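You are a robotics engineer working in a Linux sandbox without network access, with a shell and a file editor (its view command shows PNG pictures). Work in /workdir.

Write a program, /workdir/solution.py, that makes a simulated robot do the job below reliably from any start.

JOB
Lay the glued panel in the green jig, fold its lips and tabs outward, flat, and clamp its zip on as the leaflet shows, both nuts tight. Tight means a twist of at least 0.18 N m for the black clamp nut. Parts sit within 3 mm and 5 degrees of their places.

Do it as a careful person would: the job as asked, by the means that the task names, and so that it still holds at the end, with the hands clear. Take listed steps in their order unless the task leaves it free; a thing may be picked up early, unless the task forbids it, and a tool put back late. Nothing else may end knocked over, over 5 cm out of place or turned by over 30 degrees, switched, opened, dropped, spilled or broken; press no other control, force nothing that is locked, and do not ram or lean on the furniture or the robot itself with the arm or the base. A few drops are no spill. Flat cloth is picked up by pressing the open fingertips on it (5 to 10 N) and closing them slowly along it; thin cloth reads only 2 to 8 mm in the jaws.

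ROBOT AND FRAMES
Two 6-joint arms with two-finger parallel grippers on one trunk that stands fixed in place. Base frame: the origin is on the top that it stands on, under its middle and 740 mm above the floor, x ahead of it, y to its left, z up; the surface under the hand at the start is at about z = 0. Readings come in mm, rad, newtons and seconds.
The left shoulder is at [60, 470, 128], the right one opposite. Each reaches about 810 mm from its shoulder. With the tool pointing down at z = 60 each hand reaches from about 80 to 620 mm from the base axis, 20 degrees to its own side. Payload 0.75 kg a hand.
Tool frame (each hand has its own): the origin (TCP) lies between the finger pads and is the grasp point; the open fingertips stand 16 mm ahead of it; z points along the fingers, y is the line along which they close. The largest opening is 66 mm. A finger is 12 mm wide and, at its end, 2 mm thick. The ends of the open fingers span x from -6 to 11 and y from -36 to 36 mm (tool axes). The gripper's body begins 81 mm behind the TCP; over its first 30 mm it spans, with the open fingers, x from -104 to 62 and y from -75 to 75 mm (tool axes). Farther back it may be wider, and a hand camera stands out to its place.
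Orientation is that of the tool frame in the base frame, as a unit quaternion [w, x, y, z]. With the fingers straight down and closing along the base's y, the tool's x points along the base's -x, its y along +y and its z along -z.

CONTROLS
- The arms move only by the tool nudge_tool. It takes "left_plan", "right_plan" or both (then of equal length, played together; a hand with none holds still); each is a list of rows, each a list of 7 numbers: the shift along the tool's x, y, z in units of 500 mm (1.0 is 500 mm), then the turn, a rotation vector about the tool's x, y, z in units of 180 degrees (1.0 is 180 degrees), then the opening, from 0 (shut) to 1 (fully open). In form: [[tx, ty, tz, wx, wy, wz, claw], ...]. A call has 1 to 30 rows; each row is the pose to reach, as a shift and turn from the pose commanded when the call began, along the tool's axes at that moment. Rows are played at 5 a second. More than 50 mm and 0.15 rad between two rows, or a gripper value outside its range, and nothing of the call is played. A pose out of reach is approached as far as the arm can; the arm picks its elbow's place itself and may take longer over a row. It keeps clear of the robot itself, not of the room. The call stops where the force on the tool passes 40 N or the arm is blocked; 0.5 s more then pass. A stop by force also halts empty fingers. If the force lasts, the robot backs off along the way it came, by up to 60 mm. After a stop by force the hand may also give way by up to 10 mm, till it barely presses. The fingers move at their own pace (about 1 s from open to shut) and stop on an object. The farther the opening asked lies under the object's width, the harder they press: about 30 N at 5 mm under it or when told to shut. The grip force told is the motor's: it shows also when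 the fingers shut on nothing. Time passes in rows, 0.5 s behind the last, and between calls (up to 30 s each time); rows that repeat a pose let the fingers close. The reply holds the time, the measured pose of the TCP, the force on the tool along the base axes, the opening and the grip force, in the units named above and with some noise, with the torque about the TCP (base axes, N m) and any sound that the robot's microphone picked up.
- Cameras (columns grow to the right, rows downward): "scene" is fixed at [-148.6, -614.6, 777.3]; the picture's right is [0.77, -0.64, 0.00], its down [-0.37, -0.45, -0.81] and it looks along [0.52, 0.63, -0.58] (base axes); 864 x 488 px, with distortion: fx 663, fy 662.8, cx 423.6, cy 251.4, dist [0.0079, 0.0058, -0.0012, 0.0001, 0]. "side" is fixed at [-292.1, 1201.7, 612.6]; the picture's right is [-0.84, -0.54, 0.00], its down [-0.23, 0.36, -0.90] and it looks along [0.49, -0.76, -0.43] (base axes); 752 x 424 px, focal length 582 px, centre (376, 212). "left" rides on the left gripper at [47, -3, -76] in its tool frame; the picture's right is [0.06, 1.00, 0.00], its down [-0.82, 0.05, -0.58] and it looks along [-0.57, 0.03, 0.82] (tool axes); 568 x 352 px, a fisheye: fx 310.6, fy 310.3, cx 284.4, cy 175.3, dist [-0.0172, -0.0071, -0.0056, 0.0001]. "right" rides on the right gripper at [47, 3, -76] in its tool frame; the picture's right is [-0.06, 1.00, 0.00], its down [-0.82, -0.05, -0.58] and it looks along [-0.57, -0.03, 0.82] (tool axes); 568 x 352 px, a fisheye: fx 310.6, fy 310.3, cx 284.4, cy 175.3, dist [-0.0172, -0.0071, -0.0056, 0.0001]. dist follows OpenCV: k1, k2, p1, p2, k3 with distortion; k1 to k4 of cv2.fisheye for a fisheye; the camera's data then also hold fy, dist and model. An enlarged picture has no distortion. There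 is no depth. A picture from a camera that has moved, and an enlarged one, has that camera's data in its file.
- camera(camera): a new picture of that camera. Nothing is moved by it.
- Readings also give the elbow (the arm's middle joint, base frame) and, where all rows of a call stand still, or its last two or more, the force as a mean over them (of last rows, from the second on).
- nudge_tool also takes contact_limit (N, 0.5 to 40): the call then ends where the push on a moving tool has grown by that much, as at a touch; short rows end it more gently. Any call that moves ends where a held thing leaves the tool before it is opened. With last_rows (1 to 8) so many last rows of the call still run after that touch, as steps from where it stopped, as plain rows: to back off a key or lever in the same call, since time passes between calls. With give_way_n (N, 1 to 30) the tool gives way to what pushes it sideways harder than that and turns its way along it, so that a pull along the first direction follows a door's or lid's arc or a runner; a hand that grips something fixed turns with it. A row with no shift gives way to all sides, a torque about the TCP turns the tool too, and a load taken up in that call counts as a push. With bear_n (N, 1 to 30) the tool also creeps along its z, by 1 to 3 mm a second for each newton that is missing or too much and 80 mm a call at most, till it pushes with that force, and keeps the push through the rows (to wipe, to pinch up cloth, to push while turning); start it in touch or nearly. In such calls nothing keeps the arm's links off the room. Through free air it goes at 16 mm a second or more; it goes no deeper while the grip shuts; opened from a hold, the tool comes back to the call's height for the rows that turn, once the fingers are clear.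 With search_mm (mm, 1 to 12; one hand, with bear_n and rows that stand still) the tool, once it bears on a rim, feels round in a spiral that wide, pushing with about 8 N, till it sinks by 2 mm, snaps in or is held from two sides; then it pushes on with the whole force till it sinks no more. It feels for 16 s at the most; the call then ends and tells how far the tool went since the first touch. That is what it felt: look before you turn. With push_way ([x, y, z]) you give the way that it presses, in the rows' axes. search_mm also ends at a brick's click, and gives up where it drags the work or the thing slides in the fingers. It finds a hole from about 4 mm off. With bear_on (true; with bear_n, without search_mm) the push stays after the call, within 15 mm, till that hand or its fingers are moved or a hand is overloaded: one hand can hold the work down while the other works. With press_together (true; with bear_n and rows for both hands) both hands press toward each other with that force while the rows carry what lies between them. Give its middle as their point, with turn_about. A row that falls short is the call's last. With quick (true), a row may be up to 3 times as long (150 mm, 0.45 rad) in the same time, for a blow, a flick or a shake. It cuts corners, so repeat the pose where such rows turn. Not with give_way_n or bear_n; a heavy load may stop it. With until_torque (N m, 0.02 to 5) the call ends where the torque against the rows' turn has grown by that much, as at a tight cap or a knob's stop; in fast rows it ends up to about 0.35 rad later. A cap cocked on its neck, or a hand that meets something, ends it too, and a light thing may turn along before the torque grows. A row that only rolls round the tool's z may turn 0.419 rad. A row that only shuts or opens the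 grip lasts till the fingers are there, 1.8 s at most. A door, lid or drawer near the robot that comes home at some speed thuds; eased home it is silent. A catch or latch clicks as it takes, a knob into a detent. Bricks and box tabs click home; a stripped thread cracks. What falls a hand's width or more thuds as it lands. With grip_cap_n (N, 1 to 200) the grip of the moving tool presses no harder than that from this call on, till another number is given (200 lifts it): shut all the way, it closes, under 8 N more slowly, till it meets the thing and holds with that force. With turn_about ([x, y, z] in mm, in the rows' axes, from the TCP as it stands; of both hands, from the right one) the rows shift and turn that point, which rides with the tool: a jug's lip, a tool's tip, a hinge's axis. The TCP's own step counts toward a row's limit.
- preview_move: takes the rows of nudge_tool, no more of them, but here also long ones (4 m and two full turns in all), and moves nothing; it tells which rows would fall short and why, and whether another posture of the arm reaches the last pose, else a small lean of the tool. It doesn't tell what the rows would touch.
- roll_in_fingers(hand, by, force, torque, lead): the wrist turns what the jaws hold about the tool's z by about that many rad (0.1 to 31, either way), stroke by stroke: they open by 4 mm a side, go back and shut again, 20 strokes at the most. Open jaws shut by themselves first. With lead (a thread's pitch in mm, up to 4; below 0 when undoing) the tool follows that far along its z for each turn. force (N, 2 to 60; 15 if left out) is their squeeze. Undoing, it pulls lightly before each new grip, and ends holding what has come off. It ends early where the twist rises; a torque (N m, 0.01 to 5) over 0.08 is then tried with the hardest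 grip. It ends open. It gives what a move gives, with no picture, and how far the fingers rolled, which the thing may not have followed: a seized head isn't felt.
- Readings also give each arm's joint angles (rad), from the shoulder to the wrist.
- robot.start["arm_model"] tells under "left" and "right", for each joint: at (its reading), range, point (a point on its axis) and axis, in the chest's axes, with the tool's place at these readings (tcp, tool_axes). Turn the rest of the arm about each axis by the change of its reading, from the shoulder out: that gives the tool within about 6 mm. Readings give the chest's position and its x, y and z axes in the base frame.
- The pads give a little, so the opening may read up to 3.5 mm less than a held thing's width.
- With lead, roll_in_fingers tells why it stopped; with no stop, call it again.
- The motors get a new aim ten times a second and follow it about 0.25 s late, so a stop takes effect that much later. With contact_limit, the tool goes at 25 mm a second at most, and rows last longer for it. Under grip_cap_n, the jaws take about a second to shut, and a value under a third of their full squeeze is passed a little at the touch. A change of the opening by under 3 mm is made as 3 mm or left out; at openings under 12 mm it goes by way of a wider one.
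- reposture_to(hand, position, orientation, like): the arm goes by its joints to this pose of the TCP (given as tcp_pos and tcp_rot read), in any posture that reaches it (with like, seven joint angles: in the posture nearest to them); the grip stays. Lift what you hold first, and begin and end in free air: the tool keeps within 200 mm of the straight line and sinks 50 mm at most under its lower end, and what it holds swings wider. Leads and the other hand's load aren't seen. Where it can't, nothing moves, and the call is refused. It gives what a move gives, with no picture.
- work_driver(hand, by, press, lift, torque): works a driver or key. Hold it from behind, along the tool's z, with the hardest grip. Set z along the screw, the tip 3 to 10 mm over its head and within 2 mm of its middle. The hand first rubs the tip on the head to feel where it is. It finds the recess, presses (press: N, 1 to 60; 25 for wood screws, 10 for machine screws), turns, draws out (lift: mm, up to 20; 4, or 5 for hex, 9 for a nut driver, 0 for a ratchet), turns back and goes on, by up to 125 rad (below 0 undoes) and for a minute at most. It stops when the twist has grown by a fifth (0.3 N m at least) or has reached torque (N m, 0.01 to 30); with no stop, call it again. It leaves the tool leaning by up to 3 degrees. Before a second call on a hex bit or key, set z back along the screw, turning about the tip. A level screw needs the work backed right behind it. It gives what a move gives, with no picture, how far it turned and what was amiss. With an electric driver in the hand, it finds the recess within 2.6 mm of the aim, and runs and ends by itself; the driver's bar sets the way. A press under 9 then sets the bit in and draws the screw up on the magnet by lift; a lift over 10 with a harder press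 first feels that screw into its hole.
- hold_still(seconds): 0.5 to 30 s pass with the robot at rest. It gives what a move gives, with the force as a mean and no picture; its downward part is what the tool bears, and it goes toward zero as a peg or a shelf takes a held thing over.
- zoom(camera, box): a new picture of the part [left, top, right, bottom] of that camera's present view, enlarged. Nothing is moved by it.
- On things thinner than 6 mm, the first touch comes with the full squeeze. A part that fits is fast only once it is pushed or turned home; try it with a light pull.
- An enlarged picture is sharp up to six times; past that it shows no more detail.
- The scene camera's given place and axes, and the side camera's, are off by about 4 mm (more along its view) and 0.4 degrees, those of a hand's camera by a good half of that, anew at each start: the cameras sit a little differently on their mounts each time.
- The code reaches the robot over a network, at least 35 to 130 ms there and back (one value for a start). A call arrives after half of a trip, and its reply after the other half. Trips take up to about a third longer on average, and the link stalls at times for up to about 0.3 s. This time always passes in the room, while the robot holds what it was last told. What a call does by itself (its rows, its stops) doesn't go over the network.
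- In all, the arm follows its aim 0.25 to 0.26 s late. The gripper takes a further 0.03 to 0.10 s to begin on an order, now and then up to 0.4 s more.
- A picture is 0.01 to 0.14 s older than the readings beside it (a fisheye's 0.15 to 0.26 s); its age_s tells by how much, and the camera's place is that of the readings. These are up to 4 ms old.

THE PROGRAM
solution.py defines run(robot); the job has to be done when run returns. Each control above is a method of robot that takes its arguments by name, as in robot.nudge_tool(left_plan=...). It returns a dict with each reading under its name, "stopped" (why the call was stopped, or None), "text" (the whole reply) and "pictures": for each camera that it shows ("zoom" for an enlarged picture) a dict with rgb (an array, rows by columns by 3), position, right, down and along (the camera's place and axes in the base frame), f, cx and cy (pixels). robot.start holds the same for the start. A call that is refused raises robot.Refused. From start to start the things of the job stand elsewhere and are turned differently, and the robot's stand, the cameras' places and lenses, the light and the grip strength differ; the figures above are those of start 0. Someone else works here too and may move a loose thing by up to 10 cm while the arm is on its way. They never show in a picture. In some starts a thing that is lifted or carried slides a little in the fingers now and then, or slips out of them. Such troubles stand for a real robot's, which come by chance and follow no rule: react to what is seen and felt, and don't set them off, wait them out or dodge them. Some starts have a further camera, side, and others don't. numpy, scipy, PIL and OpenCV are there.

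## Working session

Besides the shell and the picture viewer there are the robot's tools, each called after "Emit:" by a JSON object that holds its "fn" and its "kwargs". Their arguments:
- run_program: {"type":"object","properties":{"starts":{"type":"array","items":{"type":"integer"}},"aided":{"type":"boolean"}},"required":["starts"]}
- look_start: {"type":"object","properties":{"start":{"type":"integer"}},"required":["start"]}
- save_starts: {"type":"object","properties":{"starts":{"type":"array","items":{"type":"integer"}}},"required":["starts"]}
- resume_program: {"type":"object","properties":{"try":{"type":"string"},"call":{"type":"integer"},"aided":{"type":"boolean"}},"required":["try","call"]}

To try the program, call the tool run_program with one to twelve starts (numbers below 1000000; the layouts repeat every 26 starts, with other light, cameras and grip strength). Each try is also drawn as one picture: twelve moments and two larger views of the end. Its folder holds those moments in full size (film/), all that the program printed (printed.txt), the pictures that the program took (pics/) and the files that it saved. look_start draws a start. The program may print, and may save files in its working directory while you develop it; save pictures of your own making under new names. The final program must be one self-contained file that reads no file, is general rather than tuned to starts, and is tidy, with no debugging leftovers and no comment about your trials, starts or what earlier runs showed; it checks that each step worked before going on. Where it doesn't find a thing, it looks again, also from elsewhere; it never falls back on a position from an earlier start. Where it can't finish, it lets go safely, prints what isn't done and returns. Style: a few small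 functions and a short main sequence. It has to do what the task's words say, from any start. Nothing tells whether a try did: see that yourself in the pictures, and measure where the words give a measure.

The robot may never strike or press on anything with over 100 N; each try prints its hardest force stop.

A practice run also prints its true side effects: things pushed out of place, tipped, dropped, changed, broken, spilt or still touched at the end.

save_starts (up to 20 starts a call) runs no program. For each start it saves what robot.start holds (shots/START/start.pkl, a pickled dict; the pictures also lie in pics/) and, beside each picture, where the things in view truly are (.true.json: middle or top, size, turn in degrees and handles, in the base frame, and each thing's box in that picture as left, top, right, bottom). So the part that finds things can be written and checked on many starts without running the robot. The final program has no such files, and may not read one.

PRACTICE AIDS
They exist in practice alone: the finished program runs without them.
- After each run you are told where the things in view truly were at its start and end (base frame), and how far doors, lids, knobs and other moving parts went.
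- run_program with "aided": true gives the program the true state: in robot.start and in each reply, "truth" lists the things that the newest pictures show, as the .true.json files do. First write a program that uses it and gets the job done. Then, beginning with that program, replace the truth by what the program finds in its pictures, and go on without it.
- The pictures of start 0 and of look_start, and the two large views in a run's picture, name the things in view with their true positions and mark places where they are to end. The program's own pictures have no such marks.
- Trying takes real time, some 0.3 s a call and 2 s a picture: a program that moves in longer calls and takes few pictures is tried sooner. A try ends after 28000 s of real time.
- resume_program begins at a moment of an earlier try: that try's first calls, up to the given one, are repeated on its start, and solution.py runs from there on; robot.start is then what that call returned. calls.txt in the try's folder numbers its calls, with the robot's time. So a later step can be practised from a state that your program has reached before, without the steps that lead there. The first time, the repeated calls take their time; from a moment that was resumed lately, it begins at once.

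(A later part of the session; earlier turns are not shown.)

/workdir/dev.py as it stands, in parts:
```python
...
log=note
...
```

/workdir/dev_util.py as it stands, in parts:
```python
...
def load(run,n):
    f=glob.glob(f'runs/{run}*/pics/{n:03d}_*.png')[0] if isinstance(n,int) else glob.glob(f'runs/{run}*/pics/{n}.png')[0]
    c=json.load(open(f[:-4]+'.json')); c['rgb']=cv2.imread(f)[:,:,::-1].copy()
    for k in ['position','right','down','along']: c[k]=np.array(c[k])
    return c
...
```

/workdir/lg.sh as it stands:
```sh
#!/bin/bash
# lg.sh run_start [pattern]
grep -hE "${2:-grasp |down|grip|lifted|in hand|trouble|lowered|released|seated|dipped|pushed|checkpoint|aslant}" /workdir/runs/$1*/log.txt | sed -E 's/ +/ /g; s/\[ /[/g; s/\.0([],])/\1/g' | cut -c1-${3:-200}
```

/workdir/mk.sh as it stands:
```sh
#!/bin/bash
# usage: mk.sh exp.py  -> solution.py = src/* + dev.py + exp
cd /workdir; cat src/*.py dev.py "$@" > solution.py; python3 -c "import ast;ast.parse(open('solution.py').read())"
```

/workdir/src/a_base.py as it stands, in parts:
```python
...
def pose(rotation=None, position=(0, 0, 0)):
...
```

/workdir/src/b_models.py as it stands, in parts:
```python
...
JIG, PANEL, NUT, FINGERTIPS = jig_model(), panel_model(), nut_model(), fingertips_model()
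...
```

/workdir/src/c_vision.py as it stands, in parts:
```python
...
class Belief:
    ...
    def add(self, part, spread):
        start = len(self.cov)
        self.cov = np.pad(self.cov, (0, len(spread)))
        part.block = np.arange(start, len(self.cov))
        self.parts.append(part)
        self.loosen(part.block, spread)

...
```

```bash
cd /workdir; for d in runs/05[0-8]_start*; do grep -H "trouble" $d/log.txt | grep -v "no longer" | sed -E 's/ +/ /g; s/runs.//; s/.log.txt//; s/the commanded pose.*one//; s/the (left|right) hand was stopped: stopped in//' | cut -c1-190; done; ./lg.sh 058_start61 'grasp bar|grip|lifted|trouble|recognise bar|in hand' 170 | tail -22 | head -14
```

```text
051_start5:[97] trouble  row 5 (right hand): the held thing left the tool;  10.2 TRUE [324.0, -140.0, 17.0] y20.0 t0 [14.0, 19.0]
051_start5:[115] trouble the fingers missed the zip 14.6 TRUE [323.0, -134.0, 17.0] y20.0 t0 [14.0, 19.0]
051_start7:[44] trouble  row 9 (left hand): the held thing left the tool;  7.6 TRUE [272.0, 353.0, 21.0] y-92.0 t7 [5.0, 36.0]
053_start30:[42] trouble  row 4 (left hand): the held thing left the tool;  13.3 TRUE [231.0, 416.0, 15.0] y-97.0 t0 [14.0, 15.0]
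053_start30:[62] trouble  row 4 (left hand): the held thing left the tool;  14.3 TRUE [233.0, 416.0, 15.0] y-97.0 t0 [14.0, 15.0]
055_start30:[44] trouble  row 4 (left hand): the held thing left the tool;  13.3 TRUE [233.0, 416.0, 15.0] y-99.0 t0 [14.0, 15.0]
055_start30:[63] trouble  row 4 (left hand): the held thing left the tool;  14.0 TRUE [237.0, 416.0, 15.0] y-99.0 t0 [14.0, 15.0]
055_start30:[216] trouble the fingers missed the frame 10.5 TRUE [339.0, 114.0, 26.0] y-89.0 t11 [22.0, 30.0]
058_start61:[242] trouble  row 6 (left hand): the held thing left the tool;  0.0 TRUE [497.0, 103.0, 18.0] y-79.0 t0 [14.0, 22.0]
[226] recognise bar left 0.3 193/196 e39/40 s0.03 True [491.78 102.73 13.57 0.17 -1.03 -1.34]
[226] grasp bar left 0 -90 0 30
[240] grip 31.6 33.3 TRUE [494, 103, 18] y-92.0 t0 [14, 22]
[241] lifted 31.6 TRUE [494, 104, 32] y-92.0 t1 [27, 37]
[242] trouble the left hand was stopped: stopped in row 6 (left hand): the held thing left the tool; the commanded pose is now the measured one 0.0 TRUE [497, 103, 18] y-
[246] recognise bar left 0.5 9/196 e5/40 s0.01 False [440.97 108.6 13.92 -0. 0. -0.87]
[246] recognise bar left 0.2 118/117 e20/20 s0.03 True [493.8 103.06 15. -0.21 -0.31 11.23]
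[248] recognise bar left 0.4 190/196 e36/40 s0.05 True [494.79 103.5 13.45 0.09 -1.09 11.31]
[248] grasp bar left 0 -90 0 30
[262] grip 31.6 32.9 TRUE [498, 103, 18] y-79.0 t0 [14, 22]
[263] lifted 31.6 TRUE [497, 103, 33] y-79.0 t0 [28, 38]
[265] in hand True 0.1 80/97 e20/20 s0.02 [5.26 0.26 11.32 -127.15 -127.22 0.22] in jig [-0.87 0.38 66.47 0.19 0.05 0.04] TRUE [334, 115, 71] y-90.0 t0 [66, 75]
[270] in hand True 0.2 92/95 e20/20 s0.07 [5.44 0.17 11.94 127.24 127.17 0.14] in jig [0.02 0.11 56.42 -0.5 -0.02 0.13] TRUE [335, 114, 61] y-90.0 t0 [57, 65]
[285] recognise bar left 0.3 188/196 e33/40 s-0.11 True [332.53 113.94 31.43 0.8 -0.4 0.53]
```

```bash
cd /workdir; cat > e12.py <<'E'
# stress test: each part is let fall once somewhere on its way
DROP={'panel','zip','frame','pad','bar','nut'}
_line_up=line_up; DROPPED=set(); RNG=None
def line_up(bench, arm, thing, how, at):
    global RNG
    if RNG is None: RNG=np.random.default_rng(int(np.asarray(ROBOT.first['pictures']['scene']['rgb']).sum())%100000)
    if thing not in DROPPED and thing.name in DROP:
        DROPPED.add(thing); real=ROBOT.nudge_tool
        def hack(**kw):
            del ROBOT.nudge_tool
            plan=kw[arm.name+'_plan']; n=len(plan); k=int(RNG.integers(2,max(3,n-2))); plan=plan[:k+3]
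            for row in plan[k:]: row[6]=(how.width+(5 if thing.model is PANEL else 14))/66
            r=real(**{arm.name+'_plan':plan}); r=dict(r); r['stopped']=f'TEST DROP {k}/{n}'
            return r
        ROBOT.nudge_tool=hack
    return _line_up(bench, arm, thing, how, at)
E
./mk.sh e12.py
```

```text
(no output)
```

Emit:
{"fn": "run_program", "kwargs": {"starts": [78,79,80,81,82,83], "aided": true}}

```text
start 78: the program ran to its end; ended at 676 s after 375 calls; force stops 1, the hardest at 43 N; side effects: none; picture: runs/060_start78/film.png
truly, at the start (base frame, mm): glued purse panel middle [341.0, 488.0, 15.0], turned -89.0 degrees; black zip middle [383.0, -82.0, 17.0], turned -19.0 degrees; white stiffener frame middle [362.0, -144.0, 15.0], turned -19.0 degrees; red press pad middle [438.0, 169.0, 17.0], turned -92.0 degrees; press bar middle [502.0, 168.0, 18.0], turned -92.0 degrees; black clamp nut middle [187.0, 311.0, 8.0], turned 86.0 degrees; black clamp nut middle [575.0, 447.0, 8.0], turned 150.0 degrees; letter r type middle [388.0, -461.0, 20.0], turned 90.0 degrees; letter m type middle [442.0, -483.0, 20.0], turned -90.0 degrees; letter e type middle [388.0, -417.0, 20.0], turned -90.0 degrees; letter t type middle [442.0, -439.0, 20.0], turned -90.0 degrees; type board middle [415.0, -505.0, 5.0], turned -90.0 degrees; leaflet middle [609.0, -505.0, 133.0], turned -90.0 degrees; slotted plate middle [370.0, -315.0, 17.0], turned 0.0 degrees; plate rest middle [370.0, -315.0, 7.0], turned -90.0 degrees; lower window lip middle [365.0, 489.0, 19.0], turned to 68.0 degrees (shut 0.0, open 110.0)
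truly, at the end (base frame, mm): glued purse panel middle [306.0, 165.0, 21.0], turned -90.0 degrees; black zip middle [335.0, 164.0, 25.0], turned -90.0 degrees; white stiffener frame middle [335.0, 164.0, 24.0], turned -90.0 degrees; red press pad middle [415.0, 167.0, 12.0], turned -87.0 degrees; press bar middle [502.0, 167.0, 18.0], turned -91.0 degrees; black clamp nut middle [187.0, 311.0, 8.0], turned 86.0 degrees; black clamp nut middle [575.0, 447.0, 8.0], turned 150.0 degrees; letter r type middle [388.0, -461.0, 20.0], turned 90.0 degrees; panel rest middle [341.0, 488.0, 7.0], turned -89.0 degrees; letter e type middle [388.0, -417.0, 20.0], turned -90.0 degrees; type board middle [415.0, -505.0, 5.0], turned -90.0 degrees; letter m type middle [442.0, -483.0, 20.0], turned -90.0 degrees; letter t type middle [442.0, -439.0, 20.0], turned -90.0 degrees; slotted plate middle [370.0, -315.0, 17.0], turned 0.0 degrees; plate rest middle [370.0, -315.0, 7.0], turned -90.0 degrees; leaflet middle [609.0, -505.0, 133.0], turned -90.0 degrees
truly, parts that move: lower window lip turns from 0 (shut) to 110 (open) degrees: 68 at the start, -0 to 68 on the way, -0 at the end; upper window lip turns from 0 (shut) to 110 (open) degrees: 68 at the start, 0.2 to 68 on the way, 0.2 at the end; second end tab turns from 0 (shut) to 110 (open) degrees: 68 at the start, -0 to 68 on the way, 0 at the end; first end tab turns from 0 (shut) to 110 (open) degrees: 68 at the start, -0 to 68 on the way, -0 at the end
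NOT DONE lay the pad

start 79: the program ran to its end; ended at 1288 s after 692 calls; force stops 0; side effects: none; picture: runs/060_start79/film.png
truly, at the start (base frame, mm): glued purse panel middle [335.0, 416.0, 15.0], turned -88.0 degrees; black zip middle [317.0, -147.0, 17.0], turned 34.0 degrees; white stiffener frame middle [354.0, -202.0, 15.0], turned 34.0 degrees; red press pad middle [439.0, 149.0, 17.0], turned -91.0 degrees; press bar middle [503.0, 148.0, 18.0], turned -91.0 degrees; black clamp nut middle [133.0, 341.0, 8.0], turned 90.0 degrees; black clamp nut middle [582.0, 373.0, 8.0], turned -56.0 degrees; letter e type middle [388.0, -467.0, 20.0], turned -90.0 degrees; letter r type middle [388.0, -511.0, 20.0], turned 90.0 degrees; letter t type middle [442.0, -489.0, 20.0], turned -90.0 degrees; letter m type middle [442.0, -533.0, 20.0], turned -90.0 degrees; slotted plate middle [370.0, -365.0, 17.0], turned 0.0 degrees; type board middle [415.0, -555.0, 5.0], turned -90.0 degrees; plate rest middle [370.0, -365.0, 7.0], turned -90.0 degrees; leaflet middle [609.0, -555.0, 133.0], turned -90.0 degrees; lower window lip middle [359.0, 416.0, 19.0], turned to 68.0 degrees (shut 0.0, open 110.0)
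truly, at the end (base frame, mm): glued purse panel middle [305.0, 114.0, 21.0], turned -90.0 degrees; black zip middle [336.0, 115.0, 25.0], turned -90.0 degrees; white stiffener frame middle [336.0, 114.0, 24.0], turned 90.0 degrees; red press pad middle [336.0, 114.0, 28.0], turned -90.0 degrees; press bar middle [335.0, 115.0, 36.0], turned -90.0 degrees; black clamp nut middle [336.0, -20.0, 47.0], turned 155.0 degrees; black clamp nut middle [336.0, 250.0, 47.0], turned 133.0 degrees; letter e type middle [388.0, -467.0, 20.0], turned -90.0 degrees; letter r type middle [388.0, -511.0, 20.0], turned 90.0 degrees; panel rest middle [335.0, 416.0, 7.0], turned -88.0 degrees; slotted plate middle [370.0, -365.0, 17.0], turned 0.0 degrees; plate rest middle [370.0, -365.0, 7.0], turned -90.0 degrees; letter t type middle [442.0, -489.0, 20.0], turned -90.0 degrees; letter m type middle [442.0, -533.0, 20.0], turned -90.0 degrees; type board middle [415.0, -555.0, 5.0], turned -90.0 degrees; leaflet middle [609.0, -555.0, 133.0], turned -90.0 degrees
truly, parts that move: lower window lip turns from 0 (shut) to 110 (open) degrees: 68 at the start, -0 to 68 on the way, -0 at the end; upper window lip turns from 0 (shut) to 110 (open) degrees: 68 at the start, -0 to 68 on the way, -0 at the end; second end tab turns from 0 (shut) to 110 (open) degrees: 68 at the start, -0 to 68 on the way, -0 at the end; first end tab turns from 0 (shut) to 110 (open) degrees: 68 at the start, -0 to 68 on the way, -0 at the end

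start 80: the program ran to its end; ended at 608 s after 336 calls; force stops 0; side effects: none; picture: runs/060_start80/film.png
truly, at the start (base frame, mm): glued purse panel middle [298.0, 412.0, 15.0], turned -76.0 degrees; black zip middle [300.0, -128.0, 17.0], turned -7.0 degrees; white stiffener frame middle [292.0, -194.0, 15.0], turned -7.0 degrees; red press pad middle [438.0, 115.0, 17.0], turned -90.0 degrees; press bar middle [502.0, 115.0, 18.0], turned -90.0 degrees; black clamp nut middle [482.0, 475.0, 8.0], turned 19.0 degrees; black clamp nut middle [471.0, 389.0, 8.0], turned 16.0 degrees; letter e type middle [388.0, -467.0, 20.0], turned -90.0 degrees; letter r type middle [388.0, -511.0, 20.0], turned 90.0 degrees; letter t type middle [442.0, -489.0, 20.0], turned -90.0 degrees; letter m type middle [442.0, -533.0, 20.0], turned -90.0 degrees; slotted plate middle [370.0, -365.0, 17.0], turned 0.0 degrees; type board middle [415.0, -555.0, 5.0], turned -90.0 degrees; plate rest middle [370.0, -365.0, 7.0], turned -90.0 degrees; leaflet middle [609.0, -555.0, 133.0], turned -90.0 degrees; lower window lip middle [321.0, 418.0, 19.0], turned to 68.0 degrees (shut 0.0, open 110.0)
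truly, at the end (base frame, mm): glued purse panel middle [306.0, 114.0, 21.0], turned -90.0 degrees; black zip middle [335.0, 114.0, 25.0], turned -90.0 degrees; white stiffener frame middle [334.0, 114.0, 24.0], turned -90.0 degrees; red press pad middle [423.0, 114.0, 12.0], turned -90.0 degrees; press bar middle [502.0, 115.0, 18.0], turned -90.0 degrees; black clamp nut middle [482.0, 475.0, 8.0], turned 19.0 degrees; black clamp nut middle [471.0, 389.0, 8.0], turned 16.0 degrees; letter e type middle [388.0, -467.0, 20.0], turned -90.0 degrees; letter r type middle [388.0, -511.0, 20.0], turned 90.0 degrees; panel rest middle [298.0, 412.0, 7.0], turned -76.0 degrees; slotted plate middle [370.0, -365.0, 17.0], turned 0.0 degrees; letter t type middle [442.0, -489.0, 20.0], turned -90.0 degrees; letter m type middle [442.0, -533.0, 20.0], turned -90.0 degrees; plate rest middle [370.0, -365.0, 7.0], turned -90.0 degrees; type board middle [415.0, -555.0, 5.0], turned -90.0 degrees; leaflet middle [609.0, -555.0, 133.0], turned -90.0 degrees
truly, parts that move: lower window lip turns from 0 (shut) to 110 (open) degrees: 68 at the start, -0 to 68 on the way, -0 at the end; upper window lip turns from 0 (shut) to 110 (open) degrees: 68 at the start, -0 to 68 on the way, -0 at the end; second end tab turns from 0 (shut) to 110 (open) degrees: 68 at the start, -0 to 68 on the way, -0 at the end; first end tab turns from 0 (shut) to 110 (open) degrees: 68 at the start, -0 to 68 on the way, -0 at the end
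NOT DONE lay the pad

start 81: the program ran to its end; ended at 1211 s after 595 calls; force stops 0; side effects: none; picture: runs/060_start81/film.png
truly, at the start (base frame, mm): glued purse panel middle [320.0, 402.0, 15.0], turned -91.0 degrees; black zip middle [223.0, -78.0, 17.0], turned -23.0 degrees; white stiffener frame middle [197.0, -139.0, 15.0], turned -23.0 degrees; red press pad middle [428.0, 98.0, 17.0], turned -91.0 degrees; press bar middle [492.0, 97.0, 18.0], turned -91.0 degrees; black clamp nut middle [426.0, 416.0, 8.0], turned 67.0 degrees; black clamp nut middle [444.0, 296.0, 8.0], turned 142.0 degrees; zip rest middle [210.0, -108.0, 7.0], turned -113.0 degrees; bar rest middle [460.0, 98.0, 7.0], turned -91.0 degrees; lower window lip middle [344.0, 401.0, 19.0], turned to 68.0 degrees (shut 0.0, open 110.0); upper window lip middle [357.0, 401.0, 19.0], turned to 68.0 degrees (shut 0.0, open 110.0); panel rest middle [320.0, 402.0, 7.0], turned -91.0 degrees; first end tab middle [351.0, 487.0, 18.0], turned to 68.0 degrees (shut 0.0, open 110.0); leaflet middle [634.0, 149.0, 133.0], turned -88.0 degrees; slotted plate middle [370.0, -365.0, 17.0], turned 0.0 degrees; plate rest middle [370.0, -365.0, 7.0], turned -90.0 degrees
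truly, at the end (base frame, mm): glued purse panel middle [306.0, 114.0, 21.0], turned -90.0 degrees; black zip middle [335.0, 116.0, 25.0], turned -90.0 degrees; white stiffener frame middle [335.0, 114.0, 24.0], turned -90.0 degrees; red press pad middle [336.0, 114.0, 28.0], turned -90.0 degrees; press bar middle [430.0, 110.0, 12.0], turned -88.0 degrees; black clamp nut middle [426.0, 416.0, 8.0], turned 67.0 degrees; black clamp nut middle [444.0, 296.0, 8.0], turned 142.0 degrees; letter e type middle [388.0, -467.0, 20.0], turned -90.0 degrees; letter r type middle [388.0, -511.0, 20.0], turned 90.0 degrees; panel rest middle [320.0, 402.0, 7.0], turned -91.0 degrees; slotted plate middle [370.0, -365.0, 17.0], turned 0.0 degrees; plate rest middle [370.0, -365.0, 7.0], turned -90.0 degrees; letter t type middle [442.0, -489.0, 20.0], turned -90.0 degrees; letter m type middle [442.0, -533.0, 20.0], turned -90.0 degrees; type board middle [415.0, -555.0, 5.0], turned -90.0 degrees; leaflet middle [609.0, -555.0, 133.0], turned -90.0 degrees
truly, parts that move: lower window lip turns from 0 (shut) to 110 (open) degrees: 68 at the start, -0 to 68 on the way, -0 at the end; upper window lip turns from 0 (shut) to 110 (open) degrees: 68 at the start, -0 to 68 on the way, -0 at the end; first end tab turns from 0 (shut) to 110 (open) degrees: 68 at the start, -0 to 68 on the way, -0 at the end; second end tab turns from 0 (shut) to 110 (open) degrees: 68 at the start, -0 to 68 on the way, -0 at the end
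NOT DONE lay the bar

start 82: the program ran to its end; ended at 697 s after 365 calls; force stops 3, the hardest at 44 N; side effects: none; picture: runs/060_start82/film.png
truly, at the start (base frame, mm): glued purse panel middle [232.0, 416.0, 15.0], turned -99.0 degrees; black zip middle [355.0, -118.0, 17.0], turned -20.0 degrees; white stiffener frame middle [332.0, -179.0, 15.0], turned -20.0 degrees; red press pad middle [438.0, 115.0, 17.0], turned -90.0 degrees; press bar middle [502.0, 115.0, 18.0], turned -90.0 degrees; black clamp nut middle [439.0, 270.0, 8.0], turned 130.0 degrees; black clamp nut middle [502.0, 337.0, 8.0], turned -74.0 degrees; letter e type middle [388.0, -467.0, 20.0], turned -90.0 degrees; letter r type middle [388.0, -511.0, 20.0], turned 90.0 degrees; letter t type middle [442.0, -489.0, 20.0], turned -90.0 degrees; letter m type middle [442.0, -533.0, 20.0], turned -90.0 degrees; slotted plate middle [370.0, -365.0, 17.0], turned 0.0 degrees; type board middle [415.0, -555.0, 5.0], turned -90.0 degrees; plate rest middle [370.0, -365.0, 7.0], turned -90.0 degrees; leaflet middle [609.0, -555.0, 133.0], turned -90.0 degrees; upper window lip middle [269.0, 410.0, 19.0], turned to 68.0 degrees (shut 0.0, open 110.0)
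truly, at the end (base frame, mm): glued purse panel middle [305.0, 115.0, 21.0], turned -90.0 degrees; black zip middle [337.0, 99.0, 26.0], turned -90.0 degrees; white stiffener frame middle [332.0, -180.0, 15.0], turned -20.0 degrees; red press pad middle [438.0, 115.0, 17.0], turned -90.0 degrees; press bar middle [502.0, 115.0, 18.0], turned -90.0 degrees; black clamp nut middle [439.0, 270.0, 8.0], turned 130.0 degrees; black clamp nut middle [502.0, 337.0, 8.0], turned -74.0 degrees; letter e type middle [388.0, -467.0, 20.0], turned -90.0 degrees; letter r type middle [388.0, -511.0, 20.0], turned 90.0 degrees; panel rest middle [232.0, 416.0, 7.0], turned -99.0 degrees; slotted plate middle [370.0, -365.0, 17.0], turned 0.0 degrees; plate rest middle [370.0, -365.0, 7.0], turned -90.0 degrees; letter t type middle [442.0, -489.0, 20.0], turned -90.0 degrees; letter m type middle [442.0, -533.0, 20.0], turned -90.0 degrees; type board middle [415.0, -555.0, 5.0], turned -90.0 degrees; leaflet middle [609.0, -555.0, 133.0], turned -90.0 degrees
truly, parts that move: upper window lip turns from 0 (shut) to 110 (open) degrees: 68 at the start, -0 to 68 on the way, -0 at the end; lower window lip turns from 0 (shut) to 110 (open) degrees: 68 at the start, -0 to 68 on the way, -0 at the end; first end tab turns from 0 (shut) to 110 (open) degrees: 68 at the start, -0 to 68 on the way, -0 at the end; second end tab turns from 0 (shut) to 110 (open) degrees: 68 at the start, -0 to 68 on the way, -0 at the end
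NOT DONE lay the zip

start 83: the program ran to its end; ended at 1179 s after 617 calls; force stops 0; side effects: none; picture: runs/060_start83/film.png
truly, at the start (base frame, mm): glued purse panel middle [342.0, 430.0, 15.0], turned -94.0 degrees; black zip middle [313.0, -143.0, 17.0], turned 21.0 degrees; white stiffener frame middle [336.0, -205.0, 15.0], turned 21.0 degrees; red press pad middle [438.0, 115.0, 17.0], turned -90.0 degrees; press bar middle [502.0, 115.0, 18.0], turned -90.0 degrees; black clamp nut middle [460.0, 392.0, 8.0], turned -108.0 degrees; black clamp nut middle [464.0, 473.0, 8.0], turned 59.0 degrees; zip rest middle [324.0, -174.0, 7.0], turned -69.0 degrees; bar rest middle [470.0, 115.0, 7.0], turned -90.0 degrees; lower window lip middle [365.0, 428.0, 19.0], turned to 68.0 degrees (shut 0.0, open 110.0); upper window lip middle [379.0, 427.0, 19.0], turned to 68.0 degrees (shut 0.0, open 110.0); panel rest middle [342.0, 430.0, 7.0], turned -94.0 degrees; leaflet middle [642.0, 99.0, 133.0], turned -91.0 degrees; first end tab middle [378.0, 513.0, 18.0], turned to 68.0 degrees (shut 0.0, open 110.0); slotted plate middle [370.0, -365.0, 17.0], turned 0.0 degrees; plate rest middle [370.0, -365.0, 7.0], turned -90.0 degrees
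truly, at the end (base frame, mm): glued purse panel middle [305.0, 114.0, 21.0], turned -91.0 degrees; black zip middle [335.0, 115.0, 25.0], turned -90.0 degrees; white stiffener frame middle [335.0, 115.0, 24.0], turned -90.0 degrees; red press pad middle [335.0, 114.0, 28.0], turned -90.0 degrees; press bar middle [336.0, 114.0, 36.0], turned -90.0 degrees; black clamp nut middle [335.0, 250.0, 47.0], turned -80.0 degrees; black clamp nut middle [464.0, 473.0, 8.0], turned 59.0 degrees; letter e type middle [388.0, -467.0, 20.0], turned -90.0 degrees; letter r type middle [388.0, -511.0, 20.0], turned 90.0 degrees; slotted plate middle [370.0, -365.0, 17.0], turned 0.0 degrees; panel rest middle [342.0, 430.0, 7.0], turned -94.0 degrees; plate rest middle [370.0, -365.0, 7.0], turned -90.0 degrees; letter t type middle [442.0, -489.0, 20.0], turned -90.0 degrees; letter m type middle [442.0, -533.0, 20.0], turned -90.0 degrees; type board middle [415.0, -555.0, 5.0], turned -90.0 degrees; zip rest middle [324.0, -175.0, 7.0], turned -69.0 degrees
truly, parts that move: lower window lip turns from 0 (shut) to 110 (open) degrees: 68 at the start, -0 to 68 on the way, -0 at the end; upper window lip turns from 0 (shut) to 110 (open) degrees: 68 at the start, -0 to 68 on the way, -0 at the end; first end tab turns from 0 (shut) to 110 (open) degrees: 68 at the start, -0 to 68 on the way, -0 at the end; second end tab turns from 0 (shut) to 110 (open) degrees: 68 at the start, -0 to 68 on the way, 0 at the end
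NOT DONE tighten the left nut
```

```bash
cd /workdir; cat > tl.sh <<'E'
#!/bin/bash
# tl.sh run from to [pattern] [width]
awk -F']' -v a=$2 -v b=$3 '{n=substr($1,2)+0; if(n>=a && n<=b) print}' /workdir/runs/$1/log.txt | grep -E "${4:-.}" | grep -v '  touch' | sed -E 's/ +/ /g; s/\[ /[/g; s/\.0([],])/\1/g; s/the commanded pose.*one//; s/the (left|right) hand was stopped: (stopped in)?//' | cut -c1-${5:-170}
E
chmod +x tl.sh; for s in 78 80 81; do echo == $s; ./tl.sh 060_start$s 0 999 'trouble|setback' | tail -9; done; echo; ./tl.sh 060_start80 262 336 'recog|grasp|down|grip' | head -30
```

```text
== 78
[56] trouble the fingers don't get down to the panel 41.6 TRUE [304, 299, 32] y-90.0 t4 [26, 37]
[140] trouble TEST DROP 12/30 43.5 TRUE [376, -16, 13] y27.0 t6 [0, 25]
[155] trouble the fingers don't get down to the zip 45.4 TRUE [376, -16, 13] y27.0 t6 [0, 25]
[175] trouble the fingers missed the zip 5.5 TRUE [378, -19, 13] y27.0 t6 [0, 25]
[230] trouble TEST DROP 12/19 47.7 TRUE [340, 108, 30] y-76.0 t2 [25, 35]
[292] trouble TEST DROP 4/11 43.7 TRUE [415, 167, 12] y-87.0 t138 [0, 24]
[319] setback the pad was not found
[344] setback the pad was not found
[369] setback the pad was not found
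== 80
[42] trouble TEST DROP 10/18 38.2 TRUE [306, 213, 42] y-84.0 t16 [16, 69]
[128] trouble TEST DROP 3/23 44.5 TRUE [303, -110, 17] y-9.0 t0 [14, 19]
[190] trouble TEST DROP 15/23 47.7 TRUE [330, 73, 40] y-78.0 t9 [24, 56]
[253] trouble TEST DROP 4/11 43.7 TRUE [423, 114, 12] y-90.0 t138 [0, 24]
[280] setback the pad was not found
[305] setback the pad was not found
[330] setback the pad was not found
== 81
[545] trouble the bar is no longer where it was 45.6 TRUE [430, 110, 12] y-88.0 t147 [0, 24]
[551] trouble the bar is no longer where it was 45.6 TRUE [430, 110, 12] y-88.0 t147 [0, 24]
[557] trouble the bar is no longer where it was 45.6 TRUE [430, 110, 12] y-88.0 t147 [0, 24]
[563] trouble the bar is no longer where it was 45.6 TRUE [430, 110, 12] y-88.0 t147 [0, 24]
[569] trouble the bar is no longer where it was 45.6 TRUE [430, 110, 12] y-88.0 t147 [0, 24]
[575] trouble the bar is no longer where it was 45.6 TRUE [430, 110, 12] y-88.0 t147 [0, 24]
[581] trouble the bar is no longer where it was 45.6 TRUE [430, 110, 12] y-88.0 t147 [0, 24]
[587] trouble the bar is no longer where it was 45.6 TRUE [430, 110, 12] y-88.0 t147 [0, 24]
[589] setback the bar can't be brought to its place

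[263] recognise pad left 6.7 120/138 e4/22 s-0.66 False [410.89 117.34 15.65 -0. 0. -0.19]
[263] recognise pad left 6.6 120/138 e4/22 s-0.66 False [413.33 119.9 15.66 -0. 0. 0. ]
[263] recognise pad left 5.6 104/138 e0/22 s-0.39 False [413.34 147.4 15.67 0. 0. -0. ]
[263] recognise pad left 5.6 104/138 e0/22 s-0.39 False [413.34 92.34 15.67 -0. 0. 0. ]
[265] recognise pad left 0.2 74/90 e0/0 s0.08 True [412.91 117.51 15.7 -0.52 -0.2 0.93]
[265] recognise pad left 0.3 77/90 e0/0 s0.10 True [412.22 145.01 15.98 -0.48 -0.24 0.94]
[265] recognise pad left 0.3 71/95 e0/11 s0.09 False [412.51 172.49 14. 0. -0.01 0. ]
[267] recognise pad left 6.2 35/55 e2/11 s-0.58 True [413.09 124.66 7.39 2.46 0.67 1.6 ]
[280] recognise pad right 8.2 86/97 e3/9 s-0.66 True [415.58 125.45 4.95 1.13 0.18 1.14]
[280] recognise pad right 7.5 79/111 e2/18 s-0.60 False [414.81 84.9 13.94 0.01 0.01 0. ]
[280] recognise pad right 8.1 87/98 e4/10 s-0.60 True [415.82 128.08 3.91 1.83 0.06 1.18]
[286] recognise pad scene 6.6 123/138 e9/22 s0.66 True [410.78 117.56 15.64 -1.66 -2.3 -0.2 ]
[286] recognise pad scene 7.5 110/138 e3/22 s0.68 False [412.67 87.57 13.97 -0. 0. 0.01]
[286] recognise pad scene 5.8 103/138 e1/22 s0.67 False [412.43 142.49 14.05 0.01 -0. -0.01]
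[288] recognise pad left 6.0 120/138 e4/22 s-0.55 False [410.85 117.44 15.63 -0. 0. -0.16]
[288] recognise pad left 5.9 120/138 e4/22 s-0.55 False [413.29 120.01 15.64 -0. 0. 0. ]
[288] recognise pad left 5.7 104/138 e0/22 s-0.39 False [413.27 147.47 15.64 0. 0. 0. ]
[288] recognise pad left 5.8 104/138 e0/22 s-0.39 False [415.77 92.48 15.64 0. 0.01 0. ]
[290] recognise pad left 0.3 75/93 e0/0 s0.09 True [412.77 117.49 15.98 -0.41 -0.23 1.01]
[290] recognise pad left 0.3 75/93 e0/0 s0.09 True [412.18 144.99 15.9 -0.64 -0.23 0.91]
[290] recognise pad left 0.2 69/102 e0/11 s0.07 False [412.48 172.49 13.97 0. -0. -0. ]
[292] recognise pad left 9.5 53/65 e2/11 s-0.72 True [413.56 117.97 5.49 2.8 0.76 1.72]
[296] recognise pad left 12.7 52/56 e7/11 s0.75 True [403.42 123.13 21.94 2.07 -3.58 3.23]
[305] recognise pad right 8.0 90/101 e4/11 s-0.65 True [415.47 124.05 4.54 1.47 0.17 1.27]
[305] recognise pad right 9.5 91/103 e2/11 s-0.61 True [415.77 125.48 3.2 1.92 -0.9 1.27]
[305] recognise pad right 8.2 91/120 e2/20 s-0.62 False [414.81 87.4 13.95 0.01 0. 0.01]
[311] recognise pad scene 6.8 124/138 e9/22 s0.67 True [410.76 117.64 15.67 -1.73 -2.32 -0.23]
[311] recognise pad scene 7.8 114/138 e4/22 s0.68 False [412.69 87.57 13.98 -0. 0. 0. ]
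[311] recognise pad scene 6.0 102/138 e0/22 s0.68 False [412.5 142.51 14.05 0. -0. -0. ]
[313] recognise pad left 6.9 119/138 e4/22 s-0.70 False [410.81 117.51 15.65 0. 0. -0.19]
```

```bash
cd /workdir; ls runs/060_start80/*examine_pad* | head -3; ls runs/060_start81/*_bar* | sed -n 4,8p; python3 - <<'E'
import cv2,glob,numpy as np
a=sorted(glob.glob('runs/060_start80/*examine_pad*'))[1]; b=sorted(glob.glob('runs/060_start81/*examine_bar*'))[2]
print(a,b)
cv2.imwrite('v/m.png',np.vstack([cv2.imread(a)[:400],cv2.imread(b)[:400]]))
E
```

```text
runs/060_start80/237_examine_pad.jpg
runs/060_start80/257_examine_pad.jpg
runs/060_start80/259_examine_pad.jpg
runs/060_start81/427_examine_bar.jpg
runs/060_start81/429_pregrasp_bar.jpg
runs/060_start81/433_examine_bar.jpg
runs/060_start81/435_pregrasp_bar.jpg
runs/060_start81/439_examine_bar.jpg
runs/060_start80/257_examine_pad.jpg runs/060_start81/427_examine_bar.jpg
```

View /workdir/v/m.png

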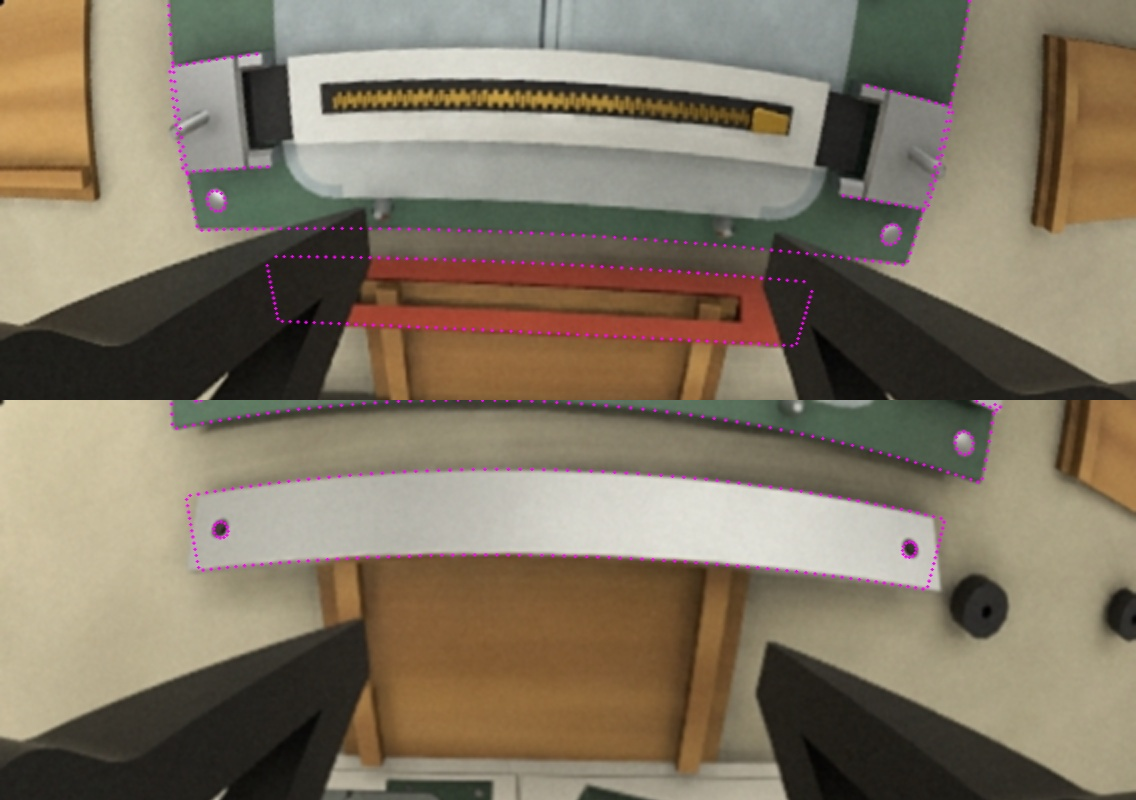

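```bash
cd /workdir; ./tl.sh 060_start82 100 365 'trouble|setback|grasp |seated|slider|released|down|grip' | head -48; echo; ./tl.sh 060_start83 440 620 'trouble|setback|grasp |over stud|stroke|twists|down|grip|in hand|recognise nut left' | head -50
```

```text
[127] slider [np.float32(8.227031), np.float32(4.548678)]
[127] grasp zip right -45 -90 10 30
[129] pregrasp 0.9 67/67 e12/12 s-0.15 [356.61 -117.37 13.92 0.01 0.01 70.02]
[141] down [0.76 0.52 1.13 -0.23 0.28 -0.02] [0.4 -0.6 0.1] tips -7.4729001283123555
[142] grip 29.4 7.3 TRUE [355, -117, 17] y-20.0 t0 [14, 20]
[144] trouble TEST DROP 5/20 43.4 TRUE [352, -61, 6] y-4.0 t151 [-4, 15]
[154] slider [np.float32(0.0), np.float32(6.425924)]
[154] grasp zip left 0 90 15 30
[158] pregrasp 4.7 95/96 e12/12 s0.33 [351.93 -55.58 0.31 0.03 0.05 90.25]
[163] down [17.28 1.13 -35.88 -4.77 2.08 0.07] [12. -25.3 8.5] tips 32.80709755912865
[163] trouble the fingers don't get down to the zip 43.2 TRUE [352, -56, 1] y0.0 t179 [-3, 6]
[169] slider [np.float32(7.249654), np.float32(0.0)]
[169] grasp zip left 45 90 5 30
[173] pregrasp 2.6 66/70 e12/12 s0.34 [352.74 -55.71 0.28 0.02 0.03 90.23]
[180] down [7.1 -0.1 -34.8 -1.06 1.65 -0.59] [1.8 -8.9 16.7] tips 28.81151559224297
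[180] trouble the fingers don't get down to the zip 46.0 TRUE [352, -56, 1] y0.0 t179 [-3, 6]
[186] slider [np.float32(6.774713), np.float32(0.23937792)]
[186] grasp zip right -45 -90 10 30
[188] pregrasp 1.4 67/69 e12/12 s0.09 [353.41 -55.75 0.23 0. 0.03 90.28]
[197] down [0.63 0.06 -5.37 -0.37 -0.09 0.17] [-0.5 -1. 0.6] tips -1.1007104568310861
[198] grip 29.4 7.0 TRUE [352, -56, 2] y0.0 t179 [-3, 6]
[219] released TRUE [336, 114, 22] y-90.0 t179 [18, 26]
[223] slider [np.float32(0.0), np.float32(0.0)]
[225] slider [np.float32(0.0), np.float32(0.0)]
[227] slider [np.float32(0.0), np.float32(0.0)]
[231] slider [np.float32(0.0), np.float32(0.045820672)]
[233] slider [np.float32(1.0275939), np.float32(0.1739124)]
[235] slider [np.float32(1.9045221), np.float32(0.0)]
[235] grasp zip left 0 -90 0 30
[237] pregrasp 0.7 64/64 e0/0 s0.06 [337.58 132.47 22.62 0.6 0.3 0.25]
[250] down [-0.22 0.52 -4.58 -0.18 -0.1 -0.07] [-1.8 1.9 0.3] tips -1.9292421456113154
[251] grip 29.4 7.3 TRUE [336, 114, 22] y-90.0 t179 [18, 26]
[263] released TRUE [337, 99, 26] y-90.0 t178 [19, 33]
[266] slider [np.float32(0.06882992), np.float32(0.0)]
[268] slider [np.float32(0.0), np.float32(0.0)]
[270] slider [np.float32(0.006777227), np.float32(0.0)]
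[274] slider [np.float32(0.0), np.float32(0.0)]
[276] slider [np.float32(0.58369106), np.float32(0.008514245)]
[278] slider [np.float32(0.3449069), np.float32(0.0)]
[297] setback the zip was not found
[305] slider [np.float32(0.0), np.float32(0.0)]
[307] slider [np.float32(1.1115041), np.float32(0.0)]
[309] slider [np.float32(0.017743131), np.float32(0.0)]
[328] setback the zip was not found
[336] slider [np.float32(0.0056407056), np.float32(0.0)]
[338] slider [np.float32(0.1619218), np.float32(0.0)]
[340] slider [np.float32(0.5129364), np.float32(0.09321219)]
[359] setback the zip was not found

[442] stroke -2.4 [-0.33 -0.3 59.88] 25.2 [0.7 -0.6 -0.8] 0.01 False
[448] stroke -2.41 [0.84 -0.44 60.29] 25.2 [3.9 -3.1 0. ] -0.02 False
[452] stroke -2.39 [0.68 0.06 60.55] 25.2 [-0.8 0. -0.5] -0.01 False
[456] stroke -2.39 [1.02 0.04 60.88] 25.2 [-1.2 0.8 0.2] -0.07 False
[460] stroke -2.38 [0.85 0.2 60.65] 25.2 [1.3 0.5 0.1] 0.06 False
[465] stroke -2.42 [0.72 -0.46 61.48] 25.2 [-0.4 -1.6 0.3] -0.05 False
[469] stroke -2.38 [0.98 0.14 61.54] 25.2 [-0.2 0.3 -0.7] -0.06 False
[474] stroke -2.4 [1.67 0.51 59.44] 24.8 [0.4 -0.9 -0.3] 0.0 False
[479] stroke -2.4 [1.16 0.04 60.03] 25.6 [3.9 -2.7 1.4] 0.04 False
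[480] setback the nut doesn't get tight
[489] stroke -2.4 [0.85 0.72 59.28] 25.6 [3. -0.7 -0.1] 0.06 False
[493] stroke -2.39 [1.19 0.6 59.93] 25.9 [0. 1. -0.4] 0.03 False
[497] stroke -2.39 [0.93 0.58 60.27] 25.9 [3.5 -1.4 -0.3] -0.02 False
[501] stroke -2.39 [0.67 0.73 60.26] 26.3 [-1.1 1.2 0.3] -0.01 False
[505] stroke -2.39 [0.43 0.4 60.5 ] 26.6 [-2.8 3.1 -0.5] -0.01 False
[509] stroke -2.38 [0.75 0.24 60.78] 26.6 [2.5 -0.9 0.8] 0.01 False
[513] stroke -2.39 [0.27 -0.28 60.73] 26.6 [-2. 1.3 0. ] -0.09 False
[517] stroke -2.39 [0.44 -0.37 60.83] 26.6 [3.4 -2.2 2.6] -0.02 False
[521] stroke -2.39 [0.73 0.64 60.47] 25.2 [1.6 -1.1 1.1] -0.02 False
[525] stroke -2.4 [0.3 -0.02 60.91] 24.8 [-2.8 1.6 -0.5] -0.01 False
[529] stroke -2.39 [0.08 -0.16 60.59] 25.2 [-3. 2.1 -0.3] -0.06 False
[533] stroke -2.38 [0.38 0.04 61.09] 25.2 [-2.4 2. 0.4] -0.01 False
[539] stroke -2.41 [0.17 0.41 61.25] 25.2 [-0.6 -0.1 -0.3] -0.05 False
[543] stroke -2.39 [0.06 0.45 61.7 ] 25.6 [0.2 -0.7 0.2] 0.02 False
[544] setback the nut doesn't get tight
[552] stroke -2.38 [-0.21 0.5 60.65] 26.3 [-3.5 2.4 0.6] 0.01 False
[556] stroke -2.38 [-0.13 0.19 61.16] 26.6 [-2.4 1. 0.3] -0.01 False
[560] stroke -2.4 [0.59 -0.05 61.58] 26.6 [0.2 -0.3 -0.5] 0.09 False
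[564] stroke -2.39 [0.27 -0.21 61.57] 26.6 [1.5 -1.8 0.4] 0.0 False
[568] stroke -2.39 [0. 0. 61.64] 26.6 [-0.3 -1.9 -0.1] -0.01 False
[573] stroke -2.4 [0.75 1.01 60.28] 25.6 [0.2 1.1 0.5] 0.1 False
[577] stroke -2.39 [0.22 -0.04 60.95] 24.8 [-0.9 1.2 0.2] 0.03 False
[582] stroke -2.41 [-0.42 0.1 59.63] 24.8 [2.6 -3.9 -0.8] -0.03 False
[586] stroke -2.39 [0.15 0.46 60.12] 25.2 [0.2 -0.2 0.2] 0.09 False
[590] stroke -2.39 [0.74 0.48 60.43] 25.6 [3.8 -3.2 0.9] 0.02 False
[594] stroke -2.39 [0.3 0.11 60.6 ] 25.9 [0.2 -0.2 -0.2] -0.02 False
[598] stroke -2.39 [1.2 0.74 60.81] 25.6 [1.4 -0.2 0. ] 0.0 False
[603] stroke -2.4 [0.54 0.33 60.49] 26.6 [-1. -0.6 1. ] -0.02 False
[609] stroke -2.4 [0.45 0.37 61.52] 26.6 [-2.6 2.6 -0.6] 0.01 False
[610] setback the nut doesn't get tight
```

```bash
cd /workdir; ./tl.sh 060_start83 340 425 'trouble|setback|grasp |over stud|down|grip|in hand|recognise nut left' ; python3 - <<'E'
import pickle
D=pickle.load(open('runs/060_start83/rec.pkl','rb')); last=None
for i,(k,kw,r) in enumerate(D['calls'],1):
    s=[(t['centre'],t.get('yaw'),t.get('tilt'),t['foot_top_z']) for t in r.get('truth',[]) if 'nut' in t['name'] and t['centre'][1]<460]
    if i>360 and s!=last and (i<425 or i%25==0): print(i,s)
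    last=s
E
for s in 79 81; do ./tl.sh 060_start$s 0 999 'trouble|setback' | head -12; done
```

```text
[341] in hand True 0.2 55/66 e1/0 s0.04 [2.56 0.21 9.36 126.64 127.34 0.61] in jig [-0.03 0.17 57.29 -0.11 0.04 0.01] TRUE [335, 115, 62] y-90.0 t0 [58, 66]
[342] in hand True 0.0 54/67 e1/0 s0.02 [2.87 0.21 9.26 126.64 127.35 0.59] in jig [-0.03 0.56 57.47 -0.08 0.04 0. ] TRUE [335, 115, 62] y-90.0 t0 [58, 66]
[347] over stud [0.05 0.47 43.28 0.23 0.3 -0.19] [-0.1 -0.2 -2.8] TRUE [336, 115, 47] y-90.0 t0 [42, 52]
[361] recognise nut left 0.0 24/24 e12/12 s0.02 True [469.42 465.82 0.89 -0. -0. 0. ]
[365] recognise nut left 0.0 24/24 e12/12 s0.02 True [464.54 385.12 0.91 0. -0. 0. ]
[365] grasp nut 60 0 0.4790212347720444
[367] pregrasp 0.6 23/24 e12/12 s0.04 [464.36 385.99 0.03 0. 0. 150. ]
[380] down [0.77 -0.39 0.05 -0.12 0.33 -0.18] [-1.4 -0.5 -0.5] tips 1.947075354263113
[381] grip 26.3 19.0 TRUE [460, 392, 8] y-108.0 t0 [0, 15]
[383] trouble TEST DROP 20/25 40.7 TRUE [353, 294, 8] y-177.0 t180 [0, 15]
[387] recognise nut left 0.6 6/24 e2/12 s0.02 False [340.19 246.49 0. -0. -0. 50.96]
[387] recognise nut left 0.2 24/24 e12/12 s-0.04 True [356.17 288.99 -2.93 0. -0. 0. ]
[389] recognise nut left 0.0 24/24 e12/12 s0.00 True [356.04 288.89 -2.87 -0. -0. -0. ]
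[389] grasp nut -90 -20 8.120734001078743
[391] pregrasp 0.3 14/24 e8/12 s0.01 [356.03 289.05 -0.01 0. -0. -0. ]
[399] down [0.01 0.19 0.39 -0.17 0.03 -0.11] [1.7 -0.9 3.6] tips 1.631580104589137
[400] grip 27.0 17.7 TRUE [353, 294, 8] y-177.0 t180 [0, 15]
[403] in hand True 3.3 14/16 e12/12 s-0.11 [6.39 0.17 21.63 -115. -115.04 22.88] in jig [1.39 134.88 62.77 2.41 0.95 51.61] TRUE [335, 251, 74] y-126.0 t180 [67, 82]
[411] in hand True 0.2 14/16 e12/12 s-0.00 [6.44 0.19 21.69 -114.3 -114.38 24.12] in jig [0.99 134.93 57.67 1.02 0.1 51.44] TRUE [334, 251, 69] y-126.0 t177 [61, 77]
[416] over stud [1.55 133.83 44.37 -0.19 0.14 51.66] [-1.8 2.1 -2.5] TRUE [334, 250, 55] y-126.0 t176 [47, 64]
382 [([461.0, 392.0, 26.0], -107.0, 0, [19.0, 34.0])]
383 [([353.0, 294.0, 8.0], -177.0, 180, [0.0, 15.0])]
401 [([352.0, 295.0, 26.0], -177.0, 180, [18.0, 33.0])]
402 [([335.0, 251.0, 74.0], -126.0, 180, [67.0, 82.0])]
404 [([334.0, 250.0, 71.0], -126.0, 177, [63.0, 79.0])]
405 [([332.0, 252.0, 68.0], -125.0, 178, [60.0, 76.0])]
406 [([332.0, 252.0, 68.0], -126.0, 178, [60.0, 77.0])]
407 [([334.0, 251.0, 69.0], -126.0, 177, [61.0, 77.0])]
408 [([332.0, 251.0, 68.0], -125.0, 178, [60.0, 76.0])]
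409 [([334.0, 251.0, 69.0], -126.0, 177, [61.0, 77.0])]
412 [([334.0, 252.0, 65.0], -126.0, 177, [57.0, 73.0])]
413 [([334.0, 251.0, 62.0], -126.0, 177, [53.0, 70.0])]
414 [([334.0, 251.0, 58.0], -126.0, 177, [50.0, 67.0])]
415 [([335.0, 250.0, 56.0], -126.0, 176, [47.0, 64.0])]
416 [([334.0, 250.0, 55.0], -126.0, 176, [47.0, 64.0])]
417 [([336.0, 250.0, 47.0], -125.0, 180, [40.0, 55.0])]
421 [([336.0, 250.0, 47.0], -39.0, 180, [40.0, 55.0])]
422 [([336.0, 250.0, 47.0], -40.0, 180, [40.0, 55.0])]
424 [([336.0, 250.0, 47.0], -41.0, 180, [40.0, 55.0])]
425 [([336.0, 250.0, 47.0], 45.0, 180, [40.0, 55.0])]
475 [([335.0, 250.0, 47.0], -64.0, 180, [40.0, 55.0])]
500 [([335.0, 251.0, 47.0], -69.0, 180, [40.0, 55.0])]
525 [([336.0, 250.0, 47.0], 165.0, 180, [40.0, 55.0])]
[44] trouble TEST DROP 12/18 38.4 TRUE [313, 160, 39] y-89.0 t10 [20, 58]
[62] trouble the fingers missed the panel 0.0 TRUE [304, 161, 39] y-88.0 t10 [20, 58]
[150] trouble TEST DROP 10/28 43.5 TRUE [297, -43, 23] y-33.0 t0 [20, 25]
[171] trouble the fingers don't get down to the zip 45.0 TRUE [297, -43, 23] y-33.0 t0 [20, 25]
[189] trouble the fingers don't get down to the zip 44.7 TRUE [297, -43, 23] y-33.0 t0 [20, 25]
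[244] trouble TEST DROP 8/29 48.6 TRUE [330, -116, 12] y0.0 t7 [0, 23]
[308] trouble TEST DROP 2/11 43.5 TRUE [436, 149, 17] y-91.0 t0 [14, 20]
[400] trouble TEST DROP 2/13 46.5 TRUE [500, 149, 18] y-91.0 t0 [14, 22]
[470] trouble TEST DROP 24/30 41.4 TRUE [418, 294, 8] y-146.0 t0 [0, 15]
[568] trouble TEST DROP 23/30 41.1 TRUE [299, 75, 29] y-146.0 t0 [21, 36]
[590] trouble the fingers don't get down to the nut 42.0 TRUE [299, 75, 29] y-146.0 t0 [21, 36]
[607] trouble the fingers don't get down to the nut 42.3 TRUE [299, 75, 29] y-146.0 t0 [21, 36]
[47] trouble TEST DROP 9/17 38.4 TRUE [311, 208, 44] y-89.0 t16 [15, 73]
[63] trouble the fingers missed the panel 0.0 TRUE [306, 207, 30] y-88.0 t5 [18, 43]
[157] trouble TEST DROP 8/19 43.4 TRUE [247, 16, 28] y-67.0 t6 [14, 42]
[182] trouble  row 5 (left hand): the held thing left the tool;  0.0 TRUE [257, 23, 24] y-99.0 t0 [21, 27]
[199] trouble  row 4 (left hand): the held thing left the tool;  5.3 TRUE [257, 22, 24] y-100.0 t0 [21, 27]
[216] trouble  row 4 (left hand): the held thing left the tool;  0.0 TRUE [254, 20, 24] y-82.0 t0 [21, 27]
[233] trouble the fingers missed the zip 19.3 TRUE [253, 20, 25] y-84.0 t5 [19, 31]
[246] trouble the fingers missed the zip 42.2 TRUE [253, 19, 24] y-84.0 t0 [21, 27]
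[304] trouble TEST DROP 13/20 47.5 TRUE [320, 92, 28] y-85.0 t2 [24, 33]
[360] trouble TEST DROP 2/11 43.7 TRUE [429, 98, 17] y-91.0 t0 [14, 20]
[419] trouble TEST DROP 7/13 45.6 TRUE [430, 110, 12] y-88.0 t147 [0, 24]
[429] trouble the bar is no longer where it was 45.6 TRUE [430, 110, 12] y-88.0 t147 [0, 24]
```

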